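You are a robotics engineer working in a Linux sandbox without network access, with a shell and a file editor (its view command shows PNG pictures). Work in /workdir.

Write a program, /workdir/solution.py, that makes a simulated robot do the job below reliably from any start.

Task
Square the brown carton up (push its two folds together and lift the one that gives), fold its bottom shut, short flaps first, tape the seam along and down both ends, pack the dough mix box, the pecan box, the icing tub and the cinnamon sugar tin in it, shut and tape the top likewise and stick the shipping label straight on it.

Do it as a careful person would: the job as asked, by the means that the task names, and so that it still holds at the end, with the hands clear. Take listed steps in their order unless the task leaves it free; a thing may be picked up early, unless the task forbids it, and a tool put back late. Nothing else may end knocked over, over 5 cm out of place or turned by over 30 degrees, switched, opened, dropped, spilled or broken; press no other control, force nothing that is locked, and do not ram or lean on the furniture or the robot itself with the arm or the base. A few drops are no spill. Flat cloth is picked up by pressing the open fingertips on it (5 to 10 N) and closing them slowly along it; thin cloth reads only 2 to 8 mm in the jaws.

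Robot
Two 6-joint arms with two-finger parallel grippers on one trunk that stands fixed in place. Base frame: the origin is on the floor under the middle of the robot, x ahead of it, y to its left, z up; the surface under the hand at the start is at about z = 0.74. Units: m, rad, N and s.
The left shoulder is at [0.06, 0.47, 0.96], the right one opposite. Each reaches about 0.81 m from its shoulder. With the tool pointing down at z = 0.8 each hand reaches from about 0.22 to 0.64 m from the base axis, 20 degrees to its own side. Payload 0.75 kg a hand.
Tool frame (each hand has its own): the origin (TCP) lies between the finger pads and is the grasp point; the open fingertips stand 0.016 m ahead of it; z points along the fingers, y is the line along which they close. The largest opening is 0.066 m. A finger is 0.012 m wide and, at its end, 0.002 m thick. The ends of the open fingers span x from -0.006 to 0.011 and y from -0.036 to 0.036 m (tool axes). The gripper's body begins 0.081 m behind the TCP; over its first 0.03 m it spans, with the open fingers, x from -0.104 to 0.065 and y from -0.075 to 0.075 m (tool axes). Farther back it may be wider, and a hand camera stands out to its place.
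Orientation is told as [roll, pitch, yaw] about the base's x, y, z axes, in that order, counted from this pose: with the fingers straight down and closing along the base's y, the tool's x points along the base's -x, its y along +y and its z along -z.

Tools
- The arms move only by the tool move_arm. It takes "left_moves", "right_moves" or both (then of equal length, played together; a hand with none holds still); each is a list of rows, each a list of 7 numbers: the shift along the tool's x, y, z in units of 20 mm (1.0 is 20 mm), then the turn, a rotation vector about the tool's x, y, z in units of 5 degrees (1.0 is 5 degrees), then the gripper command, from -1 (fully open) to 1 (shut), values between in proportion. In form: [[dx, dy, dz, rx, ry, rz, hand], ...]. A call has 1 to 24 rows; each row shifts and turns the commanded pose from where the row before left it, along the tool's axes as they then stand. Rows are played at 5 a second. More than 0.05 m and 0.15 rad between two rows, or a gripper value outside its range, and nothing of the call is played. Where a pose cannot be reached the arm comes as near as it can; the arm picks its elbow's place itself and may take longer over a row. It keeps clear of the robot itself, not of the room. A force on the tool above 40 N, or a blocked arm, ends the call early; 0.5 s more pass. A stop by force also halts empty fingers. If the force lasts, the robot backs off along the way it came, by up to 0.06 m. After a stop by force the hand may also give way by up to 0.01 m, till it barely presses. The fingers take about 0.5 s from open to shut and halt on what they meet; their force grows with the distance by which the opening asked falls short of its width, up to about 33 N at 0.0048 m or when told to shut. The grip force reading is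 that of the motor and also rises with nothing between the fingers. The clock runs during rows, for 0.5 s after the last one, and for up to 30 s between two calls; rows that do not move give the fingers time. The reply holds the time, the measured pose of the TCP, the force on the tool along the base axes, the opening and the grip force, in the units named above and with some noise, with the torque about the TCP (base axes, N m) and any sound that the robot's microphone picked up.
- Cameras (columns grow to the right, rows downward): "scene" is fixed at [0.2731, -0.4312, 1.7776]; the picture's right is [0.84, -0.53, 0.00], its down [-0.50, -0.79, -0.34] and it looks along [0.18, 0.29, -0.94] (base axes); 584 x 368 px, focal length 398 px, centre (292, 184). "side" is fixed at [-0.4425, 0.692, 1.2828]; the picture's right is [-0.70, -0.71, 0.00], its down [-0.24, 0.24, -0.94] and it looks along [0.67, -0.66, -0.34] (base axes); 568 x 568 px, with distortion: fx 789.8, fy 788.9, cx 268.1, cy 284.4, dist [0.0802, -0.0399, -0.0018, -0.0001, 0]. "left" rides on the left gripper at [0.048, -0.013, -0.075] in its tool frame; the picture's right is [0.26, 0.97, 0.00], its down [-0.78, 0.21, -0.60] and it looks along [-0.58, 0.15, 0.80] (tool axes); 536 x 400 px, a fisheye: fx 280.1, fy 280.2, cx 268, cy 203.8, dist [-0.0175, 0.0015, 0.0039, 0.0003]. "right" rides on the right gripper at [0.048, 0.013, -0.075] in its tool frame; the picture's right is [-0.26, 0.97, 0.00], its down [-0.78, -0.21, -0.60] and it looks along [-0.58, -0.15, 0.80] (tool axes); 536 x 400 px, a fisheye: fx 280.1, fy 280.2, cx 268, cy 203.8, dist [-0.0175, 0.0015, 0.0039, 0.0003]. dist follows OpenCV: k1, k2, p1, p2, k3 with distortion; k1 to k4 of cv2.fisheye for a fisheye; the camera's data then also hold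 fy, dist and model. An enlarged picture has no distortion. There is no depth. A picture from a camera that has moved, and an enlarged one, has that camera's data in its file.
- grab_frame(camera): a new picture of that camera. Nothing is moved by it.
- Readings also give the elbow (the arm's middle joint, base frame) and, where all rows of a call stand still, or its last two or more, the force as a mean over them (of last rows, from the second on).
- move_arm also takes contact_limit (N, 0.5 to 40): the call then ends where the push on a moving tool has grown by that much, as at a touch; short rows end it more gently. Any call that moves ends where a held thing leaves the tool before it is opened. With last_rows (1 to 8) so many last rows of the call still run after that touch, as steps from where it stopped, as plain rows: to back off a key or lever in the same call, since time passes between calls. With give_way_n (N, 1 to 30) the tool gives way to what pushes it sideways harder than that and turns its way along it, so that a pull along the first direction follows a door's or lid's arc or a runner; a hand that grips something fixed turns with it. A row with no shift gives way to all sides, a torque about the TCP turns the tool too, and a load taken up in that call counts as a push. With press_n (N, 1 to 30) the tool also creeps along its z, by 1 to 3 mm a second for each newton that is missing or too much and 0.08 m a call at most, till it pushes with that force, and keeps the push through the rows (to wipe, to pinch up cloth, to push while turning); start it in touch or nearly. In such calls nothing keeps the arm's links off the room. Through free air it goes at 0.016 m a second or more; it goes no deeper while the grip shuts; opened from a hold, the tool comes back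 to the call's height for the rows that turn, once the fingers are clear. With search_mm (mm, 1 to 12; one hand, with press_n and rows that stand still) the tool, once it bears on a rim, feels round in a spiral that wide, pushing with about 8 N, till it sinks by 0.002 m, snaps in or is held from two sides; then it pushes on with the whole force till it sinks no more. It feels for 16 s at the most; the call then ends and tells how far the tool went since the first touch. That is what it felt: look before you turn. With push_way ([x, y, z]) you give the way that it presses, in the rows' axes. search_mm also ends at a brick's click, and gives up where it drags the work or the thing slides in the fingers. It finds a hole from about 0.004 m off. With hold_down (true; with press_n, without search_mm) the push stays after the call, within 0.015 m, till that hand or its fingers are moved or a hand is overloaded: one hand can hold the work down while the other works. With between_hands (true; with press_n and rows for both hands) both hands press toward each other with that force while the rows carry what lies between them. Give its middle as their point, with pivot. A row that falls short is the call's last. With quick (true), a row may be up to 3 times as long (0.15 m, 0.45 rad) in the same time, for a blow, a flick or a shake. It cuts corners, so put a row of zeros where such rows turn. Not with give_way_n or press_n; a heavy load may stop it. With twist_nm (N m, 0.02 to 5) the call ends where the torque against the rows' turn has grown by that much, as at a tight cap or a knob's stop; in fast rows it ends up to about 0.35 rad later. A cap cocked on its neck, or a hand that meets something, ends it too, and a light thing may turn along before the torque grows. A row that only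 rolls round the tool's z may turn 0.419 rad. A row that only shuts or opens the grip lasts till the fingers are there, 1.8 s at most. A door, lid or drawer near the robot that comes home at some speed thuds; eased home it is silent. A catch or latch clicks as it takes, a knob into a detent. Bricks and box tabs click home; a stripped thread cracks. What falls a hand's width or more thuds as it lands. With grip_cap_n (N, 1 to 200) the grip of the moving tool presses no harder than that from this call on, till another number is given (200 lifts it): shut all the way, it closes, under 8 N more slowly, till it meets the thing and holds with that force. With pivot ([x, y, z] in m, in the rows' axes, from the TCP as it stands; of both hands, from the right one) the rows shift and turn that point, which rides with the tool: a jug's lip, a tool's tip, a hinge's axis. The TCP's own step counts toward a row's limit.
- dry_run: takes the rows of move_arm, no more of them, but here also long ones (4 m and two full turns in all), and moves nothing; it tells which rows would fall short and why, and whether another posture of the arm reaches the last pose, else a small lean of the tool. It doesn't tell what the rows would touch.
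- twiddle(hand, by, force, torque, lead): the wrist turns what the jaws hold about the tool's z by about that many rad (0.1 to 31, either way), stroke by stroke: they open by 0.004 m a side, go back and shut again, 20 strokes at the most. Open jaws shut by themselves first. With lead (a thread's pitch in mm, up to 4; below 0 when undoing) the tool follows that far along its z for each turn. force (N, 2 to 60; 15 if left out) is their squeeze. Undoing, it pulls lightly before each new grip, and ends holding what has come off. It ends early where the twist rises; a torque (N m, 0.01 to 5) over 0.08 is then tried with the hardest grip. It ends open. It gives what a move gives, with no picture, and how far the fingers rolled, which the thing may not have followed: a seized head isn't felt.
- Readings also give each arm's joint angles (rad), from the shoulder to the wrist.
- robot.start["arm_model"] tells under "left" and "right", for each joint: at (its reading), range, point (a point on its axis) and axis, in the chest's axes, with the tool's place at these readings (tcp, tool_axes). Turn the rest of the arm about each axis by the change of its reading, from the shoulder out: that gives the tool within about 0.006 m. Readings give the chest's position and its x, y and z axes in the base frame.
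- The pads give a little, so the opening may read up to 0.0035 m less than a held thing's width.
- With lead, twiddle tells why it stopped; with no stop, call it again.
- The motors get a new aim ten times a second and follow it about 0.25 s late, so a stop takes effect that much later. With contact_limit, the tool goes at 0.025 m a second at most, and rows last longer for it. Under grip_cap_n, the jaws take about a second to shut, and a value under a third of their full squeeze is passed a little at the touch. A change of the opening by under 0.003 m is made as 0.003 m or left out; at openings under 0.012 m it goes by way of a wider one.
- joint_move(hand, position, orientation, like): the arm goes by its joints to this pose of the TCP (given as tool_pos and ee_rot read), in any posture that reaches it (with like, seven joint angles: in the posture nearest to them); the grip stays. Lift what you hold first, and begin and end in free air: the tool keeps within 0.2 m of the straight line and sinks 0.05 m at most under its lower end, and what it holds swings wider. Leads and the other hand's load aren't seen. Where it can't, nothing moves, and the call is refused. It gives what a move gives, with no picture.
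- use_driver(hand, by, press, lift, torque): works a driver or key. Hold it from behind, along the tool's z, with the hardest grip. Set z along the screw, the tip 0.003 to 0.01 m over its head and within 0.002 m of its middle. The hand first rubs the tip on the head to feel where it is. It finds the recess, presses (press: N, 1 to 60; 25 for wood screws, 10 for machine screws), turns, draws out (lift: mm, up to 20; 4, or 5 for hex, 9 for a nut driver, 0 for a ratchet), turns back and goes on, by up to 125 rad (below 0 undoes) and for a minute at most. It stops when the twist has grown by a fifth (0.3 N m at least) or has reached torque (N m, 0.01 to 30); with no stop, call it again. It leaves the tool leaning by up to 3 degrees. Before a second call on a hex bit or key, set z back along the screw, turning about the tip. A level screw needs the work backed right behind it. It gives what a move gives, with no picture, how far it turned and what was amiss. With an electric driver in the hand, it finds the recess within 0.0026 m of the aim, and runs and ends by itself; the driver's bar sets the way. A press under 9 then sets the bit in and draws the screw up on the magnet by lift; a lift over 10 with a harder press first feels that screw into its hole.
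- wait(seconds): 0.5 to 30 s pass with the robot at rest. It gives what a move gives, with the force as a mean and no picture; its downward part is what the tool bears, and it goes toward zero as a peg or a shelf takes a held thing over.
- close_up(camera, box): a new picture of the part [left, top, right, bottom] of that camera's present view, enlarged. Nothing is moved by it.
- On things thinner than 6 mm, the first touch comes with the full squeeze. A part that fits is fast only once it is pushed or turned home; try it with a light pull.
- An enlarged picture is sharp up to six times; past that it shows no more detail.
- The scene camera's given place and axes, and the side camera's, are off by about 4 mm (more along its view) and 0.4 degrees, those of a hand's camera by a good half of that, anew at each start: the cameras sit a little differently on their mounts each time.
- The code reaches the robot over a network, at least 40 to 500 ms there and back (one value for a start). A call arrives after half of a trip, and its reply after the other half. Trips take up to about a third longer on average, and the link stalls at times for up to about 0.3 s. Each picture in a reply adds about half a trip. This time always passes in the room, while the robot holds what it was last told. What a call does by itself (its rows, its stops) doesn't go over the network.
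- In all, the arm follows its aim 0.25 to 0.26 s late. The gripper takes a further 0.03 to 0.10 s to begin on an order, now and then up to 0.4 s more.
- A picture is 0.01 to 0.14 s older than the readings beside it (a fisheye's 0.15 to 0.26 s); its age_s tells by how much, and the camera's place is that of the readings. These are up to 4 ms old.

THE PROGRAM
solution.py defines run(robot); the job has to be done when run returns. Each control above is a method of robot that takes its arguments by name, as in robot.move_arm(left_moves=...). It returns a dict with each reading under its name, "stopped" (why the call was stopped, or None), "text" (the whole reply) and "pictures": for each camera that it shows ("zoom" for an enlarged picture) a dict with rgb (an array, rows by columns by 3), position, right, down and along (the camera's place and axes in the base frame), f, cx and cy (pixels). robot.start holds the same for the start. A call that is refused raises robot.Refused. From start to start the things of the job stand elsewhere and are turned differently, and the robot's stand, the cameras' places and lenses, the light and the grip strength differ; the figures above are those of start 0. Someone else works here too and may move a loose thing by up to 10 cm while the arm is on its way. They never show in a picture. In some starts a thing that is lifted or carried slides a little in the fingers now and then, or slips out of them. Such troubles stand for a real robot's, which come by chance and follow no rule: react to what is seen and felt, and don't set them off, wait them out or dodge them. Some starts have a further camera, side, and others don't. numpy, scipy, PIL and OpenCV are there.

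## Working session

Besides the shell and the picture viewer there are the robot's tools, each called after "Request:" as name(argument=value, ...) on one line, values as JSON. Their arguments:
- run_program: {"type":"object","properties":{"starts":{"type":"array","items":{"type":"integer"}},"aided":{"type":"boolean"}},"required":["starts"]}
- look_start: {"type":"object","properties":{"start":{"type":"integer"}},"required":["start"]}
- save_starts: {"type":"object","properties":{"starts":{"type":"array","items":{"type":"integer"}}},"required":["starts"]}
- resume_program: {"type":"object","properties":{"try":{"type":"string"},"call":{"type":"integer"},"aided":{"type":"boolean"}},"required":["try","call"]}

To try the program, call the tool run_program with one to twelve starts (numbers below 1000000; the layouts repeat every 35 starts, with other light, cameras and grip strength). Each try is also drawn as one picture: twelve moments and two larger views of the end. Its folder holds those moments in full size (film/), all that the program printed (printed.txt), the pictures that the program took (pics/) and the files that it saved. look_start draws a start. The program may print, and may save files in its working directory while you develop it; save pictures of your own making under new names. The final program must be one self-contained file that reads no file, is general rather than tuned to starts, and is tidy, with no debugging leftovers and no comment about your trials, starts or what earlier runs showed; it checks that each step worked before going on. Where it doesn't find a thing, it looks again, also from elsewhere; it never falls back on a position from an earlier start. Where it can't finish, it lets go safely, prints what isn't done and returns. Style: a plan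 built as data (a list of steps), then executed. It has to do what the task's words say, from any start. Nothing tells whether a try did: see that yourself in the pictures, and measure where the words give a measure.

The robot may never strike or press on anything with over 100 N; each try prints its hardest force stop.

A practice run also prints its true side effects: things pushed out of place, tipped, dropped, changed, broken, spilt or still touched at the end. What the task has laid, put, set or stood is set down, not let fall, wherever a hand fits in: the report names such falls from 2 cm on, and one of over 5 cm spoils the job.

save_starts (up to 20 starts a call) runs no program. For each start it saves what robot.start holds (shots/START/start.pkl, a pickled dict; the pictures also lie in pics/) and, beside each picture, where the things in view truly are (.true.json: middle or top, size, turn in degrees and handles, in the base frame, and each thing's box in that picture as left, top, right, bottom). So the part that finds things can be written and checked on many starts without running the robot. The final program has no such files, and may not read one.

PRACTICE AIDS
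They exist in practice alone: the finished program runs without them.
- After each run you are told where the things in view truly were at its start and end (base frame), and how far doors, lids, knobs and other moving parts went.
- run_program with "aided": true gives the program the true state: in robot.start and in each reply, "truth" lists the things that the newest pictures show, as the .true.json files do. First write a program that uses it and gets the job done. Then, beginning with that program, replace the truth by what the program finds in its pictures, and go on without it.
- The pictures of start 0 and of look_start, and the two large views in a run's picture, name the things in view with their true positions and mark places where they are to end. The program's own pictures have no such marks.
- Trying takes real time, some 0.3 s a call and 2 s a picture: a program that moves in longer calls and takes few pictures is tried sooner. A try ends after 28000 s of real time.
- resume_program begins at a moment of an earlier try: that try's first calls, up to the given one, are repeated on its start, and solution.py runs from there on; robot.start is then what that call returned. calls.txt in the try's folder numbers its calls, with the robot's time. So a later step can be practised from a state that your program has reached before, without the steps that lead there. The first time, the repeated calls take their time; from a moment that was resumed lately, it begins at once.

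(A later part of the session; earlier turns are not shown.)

```bash
cd /workdir; ls; wc -l src/*.py | grep -v z_try; cat tmp/b.sh; cat tmp/multi.sh; cat tmp/sh2.sh
```

```text
__pycache__
pics
runs
shots
solution.py
src
src_old
start0
tmp
   180 src/a_geom.py
   186 src/b_arms.py
   176 src/c_room.py
    75 src/d_carton.py
   141 src/dev.py
   120 src/e1_lens.py
   121 src/e2_fit.py
   177 src/e3_eyes.py
   685 src/f_steps.py
    10 src/g_plan.py
  1876 total
#!/bin/bash
# b.sh FIRST LAST [RUN] ['statements']  builds solution.py: plan steps FIRST..LAST, from RUN's checkpoint
cd /workdir
python3 - "$@" <<'P'
import os,sys,base64,glob,zlib,pickletools
first,last=int(sys.argv[1]),int(sys.argv[2]); run=sys.argv[3] if len(sys.argv)>3 else ''; extra=sys.argv[4] if len(sys.argv)>4 else 'pass'; st=None
if run:
    d=glob.glob('runs/%s*'%run)[0]; b=open(d+'/state_%02d.pk'%first,'rb').read(); st=base64.b64encode(b).decode()
    print('resume',d,'call',next(a for op,a,_ in pickletools.genops(zlib.decompress(b)) if op.name.startswith('BININT')))
open('src/z_try.py','w').write('def run(robot):\n    J=begin(robot,%r)\n    %s\n    steps(%d,%d)\n    %s\n'%(st,os.environ.get('PRE','pass'),first,last,extra))
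P
cat src/[a-d]_*.py src/e*.py src/f*.py src/dev.py src/g_*.py src/z_try.py > solution.py; python3 -m py_compile solution.py
#!/bin/bash
# multi.sh RUN [from-step] : logs of all starts of a run, from a step on (mishaps of earlier steps are kept)
cd /workdir; date +%T
for d in runs/$1_*; do echo "#### $d"; awk -v f=${2:-0} '/^== /{on=($2>=f)} on||/UNF|GAVE|failed/' $d/log.txt | sed 's/  */ /g; s/\[ /[/g' | cut -c1-${W:-170} | grep -v "${X:-^$}" | tail -${N:-60}; grep -A12 Traceback $d/printed.txt | tail -5; done
#!/bin/bash
cd /workdir; rm -f tmp/a.png; d=${5:-$(ls -dt runs/* | head -1)}; date +%T; sed 's/  */ /g; s/\[ /[/g' $d/log.txt | cut -c1-220 | tail -${N:-70}
[ "$2" -gt 0 ] && python3 tmp/mont.py tmp/a.png $3 $4 $(ls $d/pics/*$1.png | tail -$2); true
```

Request:
resume_program(try="099_start13", call=342, aided=true)

```text
start 13: the program crashed; ended at 644 s after 95 calls; force stops 0; side effects: kit carton back bottom is still touched; kit carton front bottom is still touched; tape gun is still touched; kit mix is still touched; kit pecans is still touched; kit icing is still touched; picture: runs/100_start13/film.png
truly, at the start (base frame, m): brown carton middle [0.442, -0.15, 0.742], turned -77.0 degrees; dough mix box middle [0.39, 0.265, 0.779], turned 5.0 degrees; brown carton inside top [0.394, -0.161, 0.828], turned -77.0 degrees; pecan box middle [0.489, 0.177, 0.771], turned 5.0 degrees; icing tub middle [0.369, 0.174, 0.774], turned 2.0 degrees; cinnamon sugar tin middle [0.505, 0.27, 0.78], turned 2.0 degrees; shipping label middle [0.599, 0.118, 0.815], turned -87.0 degrees; packing board middle [0.435, 0.221, 0.742], turned 2.0 degrees; brown carton left bottom flap middle [0.342, -0.138, 0.749], turned to 0.0 degrees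 (shut 90.0, open 0.0); brown carton front bottom flap middle [0.346, -0.173, 0.742], turned to 0.0 degrees (shut 90.0, open 0.0); brown carton left wall middle [0.434, -0.116, 0.749], turned to 2.0 degrees (shut 90.0, open 0.0); label feeder middle [0.625, 0.119, 0.777], turned -87.0 degrees; brown carton back bottom flap middle [0.385, -0.338, 0.752], turned to 0.0 degrees (shut 90.0, open 0.0); brown carton left top flap middle [0.526, -0.094, 0.749], turned to 0.0 degrees (shut 90.0, open 0.0); brown carton front top flap middle [0.538, -0.127, 0.742], turned to 0.0 degrees (shut 90.0, open 0.0); brown carton back wall middle [0.481, -0.315, 0.752], turned to 178.0 degrees (shut 90.0, open 0.0)
truly, at the end (base frame, m): brown carton middle [0.357, -0.244, 0.881], turned -41.0 degrees; dough mix box middle [0.089, -0.057, 0.867], turned -60.0 degrees; brown carton inside top [0.414, -0.178, 0.931], turned -41.0 degrees; pecan box middle [-0.042, 0.062, 0.859], turned -90.0 degrees; icing tub middle [0.087, 0.061, 0.862], turned -58.0 degrees; cinnamon sugar tin middle [-0.043, -0.058, 0.868], turned -118.0 degrees; shipping label middle [0.599, 0.118, 0.815], turned -87.0 degrees; brown carton left bottom flap middle [0.354, -0.123, 0.933], turned to 90.0 degrees (shut 90.0, open 0.0); red tape gun middle [0.557, -0.314, 1.033], turned -38.0 degrees; brown carton front bottom flap middle [0.386, -0.211, 0.937], turned to 90.3 degrees (shut 90.0, open 0.0); brown carton back bottom flap middle [0.438, -0.141, 0.937], turned to 90.3 degrees (shut 90.0, open 0.0); brown carton left wall middle [0.32, -0.096, 0.881], turned to 92.1 degrees (shut 90.0, open 0.0); brown carton back wall middle [0.467, -0.109, 0.881], turned to 87.9 degrees (shut 90.0, open 0.0); brown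 carton right bottom flap middle [0.47, -0.229, 0.933], turned to 90.0 degrees (shut 90.0, open 0.0); brown carton left top flap middle [0.32, -0.096, 0.786], turned to -0.0 degrees (shut 90.0, open 0.0); brown carton right wall middle [0.504, -0.256, 0.881], turned to 92.1 degrees (shut 90.0, open 0.0)
truly, parts that move: brown carton left bottom flap turns from 90 (shut) to 0 (open) degrees: 0 at the start, 0 to 103.3 on the way, 90 at the end; brown carton front bottom flap turns from 90 (shut) to 0 (open) degrees: 0 at the start, -1.3 to 90.3 on the way, 90.3 at the end; brown carton left wall turns from 90 (shut) to 0 (open) degrees: 2 at the start, 2 to 135 on the way, 92.1 at the end; brown carton back bottom flap turns from 90 (shut) to 0 (open) degrees: 0 at the start, -15.3 to 90.3 on the way, 90.3 at the end; brown carton left top flap turns from 90 (shut) to 0 (open) degrees: 0 at the start, 0 to 0 on the way, -0 at the end; brown carton front top flap turns from 90 (shut) to 0 (open) degrees: 0 at the start, -0.7 to 1.2 on the way, 1 at the end; brown carton back wall turns from 90 (shut) to 0 (open) degrees: 178 at the start, 45 to 178 on the way, 87.9 at the end; brown carton right bottom flap turns from 90 (shut) to 0 (open) degrees: -0 at the start, -1.6 to 102.5 on the way, 90 at the end
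Traceback (most recent call last):
  File "solution.py", line 1875, in run
    steps(7,10)
    ~~~~~^^^^^^
  File "solution.py", line 1799, in steps
    if J.carry_out(actions): log('GAVE UP',name); return
       ~~~~~~~~~~~^^^^^^^^^
  File "solution.py", line 1091, in carry_out
    action(self, *arguments)
    ~~~~~~^^^^^^^^^^^^^^^^^^
  File "solution.py", line 1682, in tape
    shift += u * (arms.feel(right, u, 0.08, 0.004) - 0.025)
                  ~~~~~~~~~^^^^^^^^^^^^^^^^^^^^^^^
TypeError: Arms.feel() takes 4 positional arguments but 5 were given
```

```bash
cd /workdir; cat src/a_geom.py src/b_arms.py
```

```text
import copy
import itertools

import numpy as np
import cv2
from scipy.spatial.transform import Rotation
from scipy.spatial.distance import cdist

DEG = np.pi / 180
UP = np.array([0.0, 0.0, 1.0])
JOINTS = [0, 1, 3, 4, 5, 6]
TOOL_DOWN = np.diag([-1.0, 1.0, -1.0])


def vec(*a):
    return np.array(a, float)


def unit(v):
    v = np.asarray(v, float)
    return v / np.linalg.norm(v)


def turn(axis, degrees):
    return Rotation.from_rotvec(unit(axis) * degrees * DEG).as_matrix()


def rotvec(R):
    return Rotation.from_matrix(R).as_rotvec()


def rotmat(v):
    return Rotation.from_rotvec(v).as_matrix()


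def frame(z, y=None, x=None):
    """Tool axes with the fingers along z, and y (or x) as near the given direction as may be."""
    z = unit(z)
    if y is not None:
        y = unit(y - z * np.dot(y, z))
        x = np.cross(y, z)
    else:
        x = unit(x - z * np.dot(x, z))
        y = np.cross(z, x)
    return np.column_stack([x, y, z])


def heading(degrees):
    return vec(np.cos(degrees * DEG), np.sin(degrees * DEG), 0)


def bearing(v):
    return np.arctan2(v[1], v[0]) / DEG


def leaning(toward, degrees):
    """The direction of fingers that point down while the wrist leans toward a side."""
    return -UP * np.cos(degrees * DEG) - toward * np.sin(degrees * DEG)


def choices(*axes):
    """All combinations of values, each led by its cost; an axis lists its values in the order of preference."""
    return [(0.06 * sum(picks), *(axis[k] for axis, k in zip(axes, picks)))
            for picks in itertools.product(*(range(len(axis)) for axis in axes))]


class Chain:
    """Closed-form kinematics of one arm, with its sizes taken from the robot's arm model."""

    def __init__(self, model, chest):
        at, limits = np.array(model['at'])[JOINTS], np.array(model['range'])[JOINTS]
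        points, axes = np.array(model['point'])[JOINTS] + chest, np.array(model['axis'])[JOINTS]
        self.shoulder, elbow, wrist = points[1], points[2], points[4]
        self.upper = np.linalg.norm(elbow - self.shoulder)
        self.fore = np.linalg.norm(wrist - elbow)
        self.palm = np.linalg.norm(np.array(model['tcp']) + chest - wrist)
        self.crook = np.arccos((elbow - self.shoulder)[2] / self.upper) * np.sign(
            np.dot(elbow - self.shoulder, np.cross(axes[1], UP))) - at[1]
        self.sign = np.sign(vec(axes[0][2], 1, 1, np.dot(axes[3], wrist - elbow), 1,
                                np.dot(axes[5], model['tool_axes'][2])))
        self.low, self.high = limits.T
        self.offset = np.zeros(6)

    def shifted(self, offset):
        """The same arm with joints that truly stand so far from their readings."""
        chain = copy.copy(self)
        chain.offset = offset
        return chain

    def forward(self, q):
        """Tool position and axes, wrist and elbow for (an array of) joint angles."""
        a = (q + self.offset) * self.sign

        def link(pitch):
            return np.stack([np.cos(a[..., 0]) * np.sin(pitch), np.sin(a[..., 0]) * np.sin(pitch), np.cos(pitch)], -1)

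        elbow = self.shoulder + self.upper * link(a[..., 1] + self.crook)
        wrist = elbow + self.fore * link(a[..., 1] + a[..., 2])
        R = (Rotation.from_euler('ZY', np.stack([a[..., 0], a[..., 1] + a[..., 2]], -1))
             * Rotation.from_euler('ZYZ', a[..., 3:])).as_matrix()
        return wrist + self.palm * R[..., 2], R, wrist, elbow

    def inverse(self, p, R, flipped=False):
        """Joint angles for (arrays of) poses, and the room they leave to the ends of the reach and the joints."""
        p, R = np.asarray(p, float), np.asarray(R, float)
        w = p - self.palm * R[..., 2] - self.shoulder
        out, span = np.hypot(w[..., 0], w[..., 1]), np.linalg.norm(w, axis=-1)
        knee = np.arccos(np.clip((span ** 2 - self.upper ** 2 - self.fore ** 2) / (2 * self.upper * self.fore), -1, 1))
        lean = np.arctan2(out, w[..., 2]) - np.arctan2(self.fore * np.sin(knee), self.upper + self.fore * np.cos(knee))
        head = np.arctan2(w[..., 1], w[..., 0])
        M = np.swapaxes(Rotation.from_euler('ZY', np.stack([head, lean + knee], -1)).as_matrix(), -1, -2) @ R
        s = -1.0 if flipped else 1.0
        q = self.sign * np.stack([head, lean - self.crook, knee + self.crook,
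                                  np.arctan2(s * M[..., 1, 2], s * M[..., 0, 2]),
                                  s * np.arccos(np.clip(M[..., 2, 2], -1, 1)),
                                  np.arctan2(s * M[..., 2, 1], -s * M[..., 2, 0])], -1) - self.offset
        room = np.minimum(q - self.low, self.high - q).min(-1)
        return q, np.minimum(room, 15 * (self.upper + self.fore - span))

    def torques(self, q, force, point):
        """The joint torques that exert a force at a point given in the tool's frame."""
        p, R, _, _ = self.forward(q + 1e-5 * np.eye(7, 6, -1))
        work = (p + R @ point) @ force
        return (work[1:] - work[0]) / 1e-5

    def nearest(self, p, R, near):
        """The joint angles for one pose that lie nearest to given ones."""
        return min((self.inverse(p, R, f) for f in (False, True)), key=lambda s: np.abs(s[0] - near).sum())


class View:
    """A picture with its camera."""

    def __init__(self, pic):
        self.rgb = np.asarray(pic['rgb'], np.uint8) if 'rgb' in pic else None
        self.p = np.array(pic['position'], float)
        u, _, vt = np.linalg.svd(np.column_stack([pic['right'], pic['down'], pic['along']]))
        self.R = u @ vt
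        self.f = vec(pic['f'], pic.get('fy', pic['f']))
        self.c = vec(pic['cx'], pic['cy'])
        self.fish = pic.get('model') == 'fisheye'
        self.k = np.array(pic.get('dist', [0] * 5), float)

    def placed(self, p, R):
        view = copy.copy(self)
        view.p, view.R = p, R
        return view

    def bend(self, a):
        k = self.k
        return a * (1 + k[0] * a ** 2 + k[1] * a ** 4 + k[2] * a ** 6 + k[3] * a ** 8)

    def project(self, P):
        c = (np.asarray(P, float) - self.p) @ self.R
        if self.fish:
            r = np.hypot(c[..., 0], c[..., 1]) + 1e-12
            xy = c[..., :2] * (self.bend(np.minimum(np.arctan2(r, c[..., 2]), 1.7)) / r)[..., None]
        else:
            xy = c[..., :2] / np.maximum(c[..., 2:], 1e-6)
            r2 = (xy ** 2).sum(-1, keepdims=True)
            xy = xy * (1 + self.k[0] * r2 + self.k[1] * r2 ** 2)
        return xy * self.f + self.c - 0.5

    def ray(self, uv):
        xy = (np.asarray(uv, float) + 0.5 - self.c) / self.f
        r = np.linalg.norm(xy, axis=-1, keepdims=True) + 1e-12
        a = r.copy()
        if self.fish:
            for _ in range(5):
                a = a * r / self.bend(a)
            c = np.concatenate([xy / r * np.sin(a), np.cos(a)], -1)
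        else:
            for _ in range(5):
                a = r / (1 + self.k[0] * a ** 2 + self.k[1] * a ** 4)
            c = np.concatenate([xy / r * a, np.ones_like(a)], -1)
        return (c / np.linalg.norm(c, axis=-1, keepdims=True)) @ self.R.T

    def on_level(self, uv, z):
        d = self.ray(uv)
        return self.p + d * ((z - self.p[2]) / d[..., 2:])
class Unfinished(Exception):
    """A step could not be completed."""


OPEN, SHUT = -1.0, 1.0
NO_PUSH, NO_LOAD = np.zeros(3), np.zeros((0, 4))
TIP = vec(0.004, 0, 0.016)
STIFFNESS = vec(68, 900, 900, 100, 400, 40)
STICTION = vec(2, 0, 7, 4, 4.5, 2.5) / 1000, vec(0, 27, 0, 0, 0, 0) / 1000
SAG = vec(0, 4, 7, 0, 0, 0) / 1000, vec(0, 30, 0, 0, 0, 0) / 1000


def jaw(width):
    """The gripper command for an opening."""
    return float(np.clip(1 - 2 * width / 0.066, -1, 1))


class Pose:
    """A wanted place and axes of a tool, with its grip (None: as it is) and the force it is to exert."""

    def __init__(self, p, R, grip=None, push=NO_PUSH):
        self.p, self.R, self.grip, self.push = np.array(p, float), np.array(R, float), grip, np.array(push, float)

    def but(self, shift=0.0, **changes):
        return Pose(**{**vars(self), 'p': self.p + shift, **changes})

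    def toward(self, other, part):
        return Pose(self.p + (other.p - self.p) * part, self.R @ rotmat(rotvec(self.R.T @ other.R) * part),
                    self.grip if other.grip is None else other.grip, self.push + (other.push - self.push) * part)


def holding(point, R, grip=None, push=NO_PUSH, offset=TIP):
    """The pose that brings the fingertips, or another point given in the tool's frame, to a point of the room."""
    return Pose(point - R @ offset, R, grip, push)


class Hand:
    """One arm: its readings, the pose it is meant to have, and the command that makes up for its soft joints."""

    def __init__(self, name, start):
        self.name, self.side = name, 1 if name == 'left' else -1
        self.carry()
        self.nominal = self.chain = Chain(start['arm_model'][name], np.array(start['chest position']))
        self.read(start)
        self.goal, self.goal_q = Pose(self.p, self.R, OPEN), self.q
        self.aim_p, self.aim_R = self.p, TOOL_DOWN
        self.way, self.trim = np.zeros(6), np.zeros(6)

    def carry(self, load=NO_LOAD, weight=0, point=(0, 0, 0)):
        """Tell what is held: balls that fill it, its weight and the point that does its work, in the tool's frame."""
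        self.load, self.weight, self.point = load, weight, vec(*point)

    def lag(self):
        """How far the working point is behind its wanted place."""
        return self.goal.p - self.p + (self.goal.R - self.R) @ self.point

    def read(self, reply):
        n = self.name
        R = Rotation.from_euler('xyz', reply[n + '_ee_rot']).as_matrix() @ TOOL_DOWN
        self.q = self.nominal.nearest(reply[n + '_tool_pos'], R, np.array(reply[n + '_joint angles'])[JOINTS])[0]
        self.p, self.R = self.chain.forward(self.q)[:2]
        self.force = np.array(reply[n + '_ft_force'])
        self.width = reply[n + '_gripper_width']

    def halted(self):
        self.aim_p, self.aim_R = self.nominal.forward(self.q)[:2]
        self.goal, self.goal_q = Pose(self.p, self.R, self.goal.grip), self.q

    def command(self, pose, q):
        """The joint angles to ask for, so that the arm comes to rest in a pose."""
        change = q - self.goal_q
        self.way = np.clip(self.way + change / 0.002, -1, 1)
        self.trim = self.trim * np.exp(-np.abs(change).max() / 0.5)
        self.goal, self.goal_q = pose, q
        strain = self.chain.torques(q, pose.push, self.point)
        if self.weight:
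            strain += self.chain.torques(q, self.weight * UP, self.load[:, :3].mean(0))
        strain /= STIFFNESS
        out = np.linalg.norm((pose.p - 0.15 * pose.R[:, 2] - self.chain.shoulder)[:2])
        return q + (STICTION[0] + STICTION[1] * out) * self.way - SAG[0] - SAG[1] * out + self.trim + strain

    def row(self, pose):
        """The row of move_arm that leads on to a pose."""
        p, R, _, _ = self.nominal.forward(self.command(pose, self.chain.nearest(pose.p, pose.R, self.goal_q)[0]))
        shift, twist = self.aim_R.T @ (p - self.aim_p), rotvec(self.aim_R.T @ R)
        part = 1 / max(1, np.linalg.norm(shift) / 0.049, np.linalg.norm(twist) / 0.148)
        self.aim_p, self.aim_R = self.aim_p + self.aim_R @ shift * part, self.aim_R @ rotmat(twist * part)
        return [float(v) for v in (*shift * part / 0.02, *twist * part / (5 * DEG), pose.grip)]

    def correct(self):
        """Take the present lag of the joints into the next commands."""
        lag = self.goal_q - self.q
        self.way = np.where(np.abs(lag) > 0.002, np.sign(lag), self.way)
        self.trim = np.clip(self.trim + lag, -0.06, 0.06)


class Arms:
    """Moves the hands through poses given in the base frame."""

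    def __init__(self, robot):
        self.robot = robot
        self.left, self.right = self.hands = Hand('left', robot.start), Hand('right', robot.start)
        self.reply, self.heard = robot.start, ''

    def take(self, reply):
        self.reply = reply
        self.heard += ' '.join(line for line in reply['text'].split('\n') if line.startswith('heard'))
        for hand in self.hands:
            hand.read(reply)
        return reply['stopped'] or ('out of reach' if 'out of reach' in reply['text'] else None)

    def play(self, paths, **options):
        """Play equally long lists of poses, one pose a row. Returns why it was stopped, if it was."""
        for first in range(0, len(next(iter(paths.values()))), 24):
            rows = {hand.name + '_moves': [hand.row(pose) for pose in path[first:first + 24]]
                    for hand, path in paths.items()}
            stopped = self.take(self.robot.move_arm(**rows, **options))
            if stopped:
                for hand in self.hands:
                    hand.halted()
                return stopped
        return None

    def jump(self, hand, q):
        """Go to a posture by the joints. Tells whether the robot found a way."""
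        before = copy.copy(hand)
        q = hand.command(Pose(*hand.chain.forward(q)[:2], hand.goal.grip), q)
        hand.aim_p, hand.aim_R, _, _ = hand.nominal.forward(q)
        angles = Rotation.from_matrix(hand.aim_R @ TOOL_DOWN.T).as_euler('xyz')
        try:
            stopped = self.take(self.robot.joint_move(hand=hand.name, position=hand.aim_p.tolist(),
                                                      orientation=angles.tolist(), like=np.insert(q, 2, 0).tolist()))
        except self.robot.Refused:
            vars(hand).update(vars(before))
            return False
        if stopped:
            for each in self.hands:
                each.halted()
            raise Unfinished('the %s arm was stopped on its way: %s' % (hand.name, stopped))
        return True

    def move(self, left=None, right=None, step=0.03, spin=6.0, **options):
        """Go through waypoints on straight lines; both hands pass theirs together."""
        ways = {h: (w if isinstance(w, list) else [w]) for h, w in zip(self.hands, (left, right)) if w is not None}
        paths = {h: [h.goal] for h in ways}
        for k in range(max(len(w) for w in ways.values())):
            legs = {h: (paths[h][-1], w[min(k, len(w) - 1)]) for h, w in ways.items()}
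            n = int(np.ceil(max(max(1, np.linalg.norm(b.p - a.p) / step, np.linalg.norm(b.push - a.push) / 4,
                                    np.linalg.norm(rotvec(a.R.T @ b.R)) / (spin * DEG)) for a, b in legs.values())))
            for h, (a, b) in legs.items():
                paths[h] += [a.toward(b, i / n) for i in range(1, n + 1)]
        return self.play({h: path[1:] for h, path in paths.items()}, **options)

    def go(self, hand, way, **options):
        return self.move(**{hand.name: way}, **options)

    def settle(self, *hands, within=0.002):
        """Bring hands that are in free air onto their poses."""
        for _ in range(3):
            off = [h for h in hands if np.linalg.norm(h.lag()) > within]
            if not off:
                return
            for hand in off:
                hand.correct()
            self.play({h: [h.goal] for h in off})

    def feel(self, hand, way, most):
        """Creep along a direction till the hand comes no farther. Returns how far it got, or None."""
        give = (hand.chain.torques(hand.q, way, hand.point) ** 2 / STIFFNESS).sum()
        stride, margin = np.clip(8 * give, 0.0015, 0.004), np.clip(6 * give, 0.001, 0.0028)
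        first, lag = hand.goal, []
        for gone in np.arange(stride, most + stride, stride):
            if self.go(hand, first.but(way * gone)):
                return (hand.p - first.p) @ way
            lag.append(hand.lag() @ way)
            if lag[-1] - min(lag) > margin:
                gone -= lag[-1] - min(lag)
                self.go(hand, first.but(way * gone))
                return gone
        return None

    def grip(self, hand, value, **options):
        return self.play({hand: [hand.goal.but(grip=value)] * 2}, **options)

    def wait(self, seconds):
        self.take(self.robot.wait(seconds=seconds))
```

```bash
cd /workdir; cat src/c_room.py src/d_carton.py src/g_plan.py
```

```text
TABLE = 0.74
FINGER_BALLS = np.array([(0, 1, 15, 1), (9, 1, 15, 1), (-1, 4, 2, 4), (9, 4, 2, 4), (-4, 7, -12, 7), (9, 7, -12, 7),
                         (-8, 10, -28, 10), (10, 10, -28, 10), (-11, 13, -45, 13), (11, 13, -45, 13),
                         (-11, 13, -66, 13), (11, 13, -66, 13)]) / 1000
BODY_BALLS = np.array([(x, y, -90, 14) for x in (-17, 17) for y in (-62, -37, -12, 12, 37, 62)]
                      + [(52, 17, -82, 17), (-90, 0, -118, 28), (-55, 0, -120, 22)]
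                      + [(0, 0, z, 38) for z in (-130, -165, -200)]) / 1000
CUBE = np.array(list(itertools.product((-1, 1), repeat=3)))
DRUM = np.array([heading(angle) + end * UP for angle in range(0, 360, 20) for end in (-1, 1)])
BRACKET, BODY = 6 + 13, 6 + len(BODY_BALLS)


class Block:
    """A piece of the room: a box, or a drum that stands in that box."""

    def __init__(self, centre, size, R=np.eye(3), drum=False):
        self.centre, self.half, self.R, self.drum = np.array(centre, float), np.array(size, float) / 2, R, drum

    def moved(self, foot, facing):
        return Block(foot + turn(UP, facing) @ self.centre, 2 * self.half, turn(UP, facing) @ self.R, self.drum)

    def corners(self):
        return self.centre + ((DRUM if self.drum else CUBE) * self.half) @ self.R.T

    def distance(self, points):
        d = (points - self.centre) @ self.R
        if self.drum:
            d[..., 0], d[..., 1] = np.hypot(d[..., 0], d[..., 1]), 0
        d = np.abs(d) - self.half
        return np.linalg.norm(np.maximum(d, 0), axis=-1) + np.minimum(d.max(-1), 0)


def balls(hand, q, width):
    """Centres and radii of balls that fill the forearm, the hand's body, the fingers and the load, in this order."""
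    p, R, wrist, elbow = hand.chain.forward(q)
    own = np.vstack([BODY_BALLS * vec(1, -hand.side, 1, 1), FINGER_BALLS, FINGER_BALLS * vec(1, -1, 1, 1), hand.load])
    spread = np.repeat((0, 0.5, -0.5, 0), (len(BODY_BALLS), len(FINGER_BALLS), len(FINGER_BALLS), len(hand.load)))
    places = own[:, :3] + np.multiply.outer(np.multiply.outer(width, spread), (0, 1, 0))
    along = np.linspace(0.15, 1, 6)[:, None]
    centres = np.concatenate([wrist[..., None, :] + along * (elbow - wrist)[..., None, :],
                              p[..., None, :] + places @ np.swapaxes(R, -1, -2)], -2)
    return centres, np.concatenate([np.full(6, 0.04), own[:, 3]])


def route(free, start, goal, low, high, detour):
    """Postures that lead from start to goal by free straight legs, found by growing two trees."""
    chance = np.random.default_rng(detour)
    trees = [[start]], [[goal]]
    found = [start, goal] if not detour and free(start, goal) else None
    for k in range(1500):
        if found:
            break
        mine, others = trees[k % 2], trees[1 - k % 2]
        aim = np.clip(start + (goal - start) * chance.random() + chance.normal(0, 0.25 + k / 600, 6), low, high)
        base = min(mine, key=lambda way: np.abs(way[-1] - aim).sum())
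        aim = base[-1] + (aim - base[-1]) * chance.uniform(0.3, 1)
        if abs(aim[4]) > 0.15 and free(base[-1], aim):
            mine.append(base + [aim])
            meet = min(others, key=lambda way: np.abs(way[-1] - aim).sum())
            if free(aim, meet[-1]):
                found = (mine[-1] + meet[::-1])[::1 - 2 * (k % 2)]
    if not found:
        return None
    way, k = [], 0
    while k < len(found) - 1:
        k = next(j for j in range(len(found) - 1, k, -1) if j == k + 1 or not detour and free(found[k], found[j]))
        way.append(found[k])
    return way


class Way:
    """Poses of one hand that it can go through, with the choice that gave them, their joint angles and openings."""

    def __init__(self, hand, option, poses, q, widths, merit):
        self.hand, self.option, self.poses, self.q, self.widths, self.merit = hand, option, poses, q, widths, merit


class Mover(Arms):
    """Arms that know the room: they pick ways that they can follow, and travel around things."""

    def __init__(self, robot):
        super().__init__(robot)
        self.room = {'table': [Block((0.7, 0, TABLE - 0.1), (1.1, 3, 0.2))],
                     'stand': [Block((-0.13, 0, 0.73), (0.6, 1.5, 0.2))]}

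    def other(self, hand):
        return self.left if hand is self.right else self.right

    def gaps(self, hand, q, width, touch=(), ignore=()):
        """The least gap to the room; the fingers and the load may meet what is to be touched."""
        centres, radii = balls(hand, q, width)
        base = Block(hand.chain.shoulder - 0.05 * UP, (0.16, 0.16, 0.24))
        bracket = np.linalg.norm(centres[..., :6, :] - centres[..., BRACKET:BRACKET + 1, :], axis=-1).min(-1)
        gaps = [(base.distance(centres[..., 6:, :]) - radii[6:]).min(-1), 2 * (bracket - 0.066)]
        for name, blocks in self.room.items():
            n = BODY if name in touch else None
            gaps += [(b.distance(centres[..., :n, :]) - radii[:n]).min(-1) for b in blocks if name not in ignore]
        return np.min(gaps, axis=0)

    def ways(self, hand, make, options, touch=(), ignore=(), width=0.0, gap=0.02):
        """The ways that the hand can follow, best first. Each option is a cost followed by arguments for make."""
        paths = [make(*option[1:]) for option in options]
        p, R = (np.array([[getattr(pose, k) for pose in path] for path in paths]) for k in 'pR')
        widths = np.maximum(width, 0.033 * (1 - np.array([[pose.grip for pose in path] for path in paths])))
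        found = []
        for flipped in (False, True):
            q, room = hand.chain.inverse(p.reshape(-1, 3), R.reshape(-1, 3, 3), flipped)
            q, room = q.reshape(len(paths), -1, 6), room.reshape(len(paths), -1)
            ease = np.minimum(room - 0.07, np.abs(q[..., 4]) - 0.2).min(1) / 0.2
            smooth = np.abs(np.diff(q, axis=1)).max((1, 2), initial=0) < 1.0
            for k in np.flatnonzero((ease > 0) & smooth):
                clear = self.gaps(hand, q[k], widths[k], touch, ignore).min() / gap
                cost = options[k][0] + 0.02 * np.abs(q[k, 0] - hand.q).max() + 0.3 * flipped
                if clear > 0:
                    merit = min(ease[k], 1) + min(clear, 1) - cost
                    found.append(Way(hand, options[k][1:], paths[k], q[k], widths[k], merit))
        return sorted(found, key=lambda way: -way.merit)

    def choose(self, hand, make, options, **rules):
        found = self.ways(hand, make, options, **rules)
        if not found:
            raise Unfinished('the %s hand has no free way within its reach' % hand.name)
        return found[0]

    def pair(self, lefts, rights):
        """The best two ways that the hands can go side by side."""
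        def merit(ways):
            (a, ra), (b, rb) = (balls(way.hand, way.q, way.widths) for way in ways)
            apart = (np.linalg.norm(a[:, :, None] - b[:, None], axis=-1) - ra[:, None] - rb).min()
            return ways[0].merit + ways[1].merit + min(apart / 0.015, 2) if apart > 0 else -np.inf

        best = max(itertools.product(lefts[:8], rights[:8]), key=merit, default=None)
        if best is None or merit(best) == -np.inf:
            raise Unfinished('the hands have no free way side by side')
        return best

    def legs(self, hand, goal, ignore, detour):
        """Postures that lead to a goal, clear of the room and of the other arm."""
        other = self.other(hand)
        there, sizes = balls(other, other.q, other.width)

        def gaps(q):
            centres, radii = balls(hand, q, hand.width)
            apart = np.linalg.norm(centres[..., None, :] - there, axis=-1) - radii[:, None] - sizes
            return np.minimum(self.gaps(hand, q, hand.width, ignore=ignore), apart.min((-1, -2)) - 0.01)

        ends = np.array([hand.q, goal])
        at_ends = gaps(ends) - 0.004

        def free(a, b):
            q = np.linspace(a, b, 3 + int(np.abs(b - a) @ vec(20, 20, 15, 8, 8, 6)))
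            needed = (at_ends + 0.04 * np.abs(q[:, None] - ends)[..., :3].max(-1)).min(-1)
            return np.all(gaps(q) > np.minimum(needed, 0.035))

        way = route(free, hand.q, goal, hand.chain.low + 0.1, hand.chain.high - 0.1, detour)
        if way is None:
            raise Unfinished('the %s arm finds no free route' % hand.name)
        strides = (1 + detour) * vec(0.6, 0.6, 0.6, 0.3, 0.3, 0.2)
        stops = [q for a, b in zip([hand.q] + way, way) for q in np.linspace(a, b, 2 + int(np.abs(b - a) @ strides))[1:]]
        return [q for q in stops[:-1] if abs(q[4]) > 0.12] + stops[-1:]

    def travel(self, hand, goal, ignore=()):
        """Go to a posture by the joints; where the robot refuses a leg, take another route."""
        for detour in range(5):
            if all(self.jump(hand, q) for q in self.legs(hand, goal, ignore, detour)):
                return
        raise Unfinished('the %s arm refuses every route' % hand.name)

    def enter(self, *ways):
        """Take up the first pose of each way."""
        for way in ways:
            if way.poses[0].grip != way.hand.goal.grip:
                self.grip(way.hand, way.poses[0].grip)
            self.travel(way.hand, way.q[0])


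HALF_LONG, HALF_WIDE, WALL, FLAP = 0.122, 0.087, 0.111, 0.085
LEFT, RIGHT, FAR, NEAR = SIDES = (1, 0), (-1, 0), (0, 1), (0, -1)


def folds(angle):
    """The four folds of the carton's cross-section, from the middle of a long wall: along this wall, and away from it."""
    rise = 0.17 * vec(-np.cos(angle * DEG), np.sin(angle * DEG))
    return np.array([(0.12, 0), (-0.12, 0), rise - (0.12, 0), rise + (0.12, 0)])


class Sleeve:
    """The lying carton: the middle of its lower wall, its heading, the angle it is opened to, and its far flaps' length."""

    def __init__(self, centre, facing, angle, beyond=FLAP):
        self.c, self.facing, self.angle, self.beyond = vec(*centre[:2], TABLE), facing, angle, beyond
        self.v, self.u = heading(facing), heading(facing + 90)

    def at(self, along, up=0.0, across=0.0):
        return self.c + along * self.u + up * UP + across * self.v

    def near(self, other):
        return abs(self.facing - other.facing) < 4 and np.all(np.abs((self.c - other.c) @ np.array([self.u, self.v]).T) < (0.007, 0.012))

    def walls(self):
        corners = [self.at(along, up + 0.004, (self.beyond - FLAP) / 2) for along, up in folds(self.angle)]
        blocks = []
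        for a, b in zip(corners, corners[1:] + corners[:1]):
            along = unit(b - a)
            normal = np.cross(self.v, along)
            blocks.append(Block((a + b) / 2 + 0.002 * normal, (WALL + FLAP + self.beyond, np.linalg.norm(b - a), 0.004),
                                np.column_stack([self.v, along, normal])))
        return blocks


class Carton:
    """The standing carton: the middle of its upper rim, its heading and the angles of its upper flaps (90 is shut)."""

    def __init__(self, centre, facing, angles=(0, 0, 0, 0)):
        self.c, self.facing, self.angles = np.array(centre, float), facing, dict(zip(SIDES, angles))
        self.v, self.u = heading(facing), heading(facing + 90)
        self.R = np.column_stack([self.v, self.u, UP])

    def at(self, along, across=0.0, up=0.0):
        return self.c + along * self.u + across * self.v + up * UP

    def near(self, other):
        return abs(self.facing - other.facing) < 5 and np.linalg.norm(self.c - other.c) < 0.012

    def out(self, side):
        return side[0] * self.u + side[1] * self.v

    def flap(self, side, angle):
        """The middle of a flap's hinge, the direction from there to its edge, and its outer normal."""
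        out, cos, sin = self.out(side), np.cos(angle * DEG), np.sin(angle * DEG)
        hinge = self.at(side[0] * HALF_LONG, side[1] * HALF_WIDE, -0.004 * abs(side[0]))
        return hinge, UP * cos - out * sin, out * cos + UP * sin

    def on(self, side, angle, radius, off=0.002):
        hinge, along, normal = self.flap(side, angle)
        return hinge + radius * along + off * normal

    def walls(self):
        height = self.c[2] - TABLE
        return [Block(self.at(a * HALF_LONG, b * HALF_WIDE, -height / 2),
                      (0.178 if a else 0.004, 0.248 if b else 0.004, height), self.R) for a, b in SIDES]

    def flaps(self):
        blocks = []
        for side, angle in self.angles.items():
            hinge, along, normal = self.flap(side, angle)
            blocks.append(Block(hinge + FLAP / 2 * along, (FLAP, 0.162 if side[0] else 0.24, 0.004),
                                np.column_stack([along, np.cross(normal, along), normal])))
        return blocks


PLAN = [('look round', (Job.survey,)),
        *(('set the %s aside' % good.name, (Job.relay, good)) for good in GOODS),
        ('square the carton', (Job.unfold,), (Job.overbend,)),
        ('stand it bottom up', (Job.stand_up, FACING)),
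        ('fold the bottom', (Job.fold_short,), (Job.fold_long,)),
        ('fetch the gun', (Job.fetch_gun,)),
        ('tape the bottom', (Job.tape,)),
        ('return the gun', (Job.return_gun,))]
```

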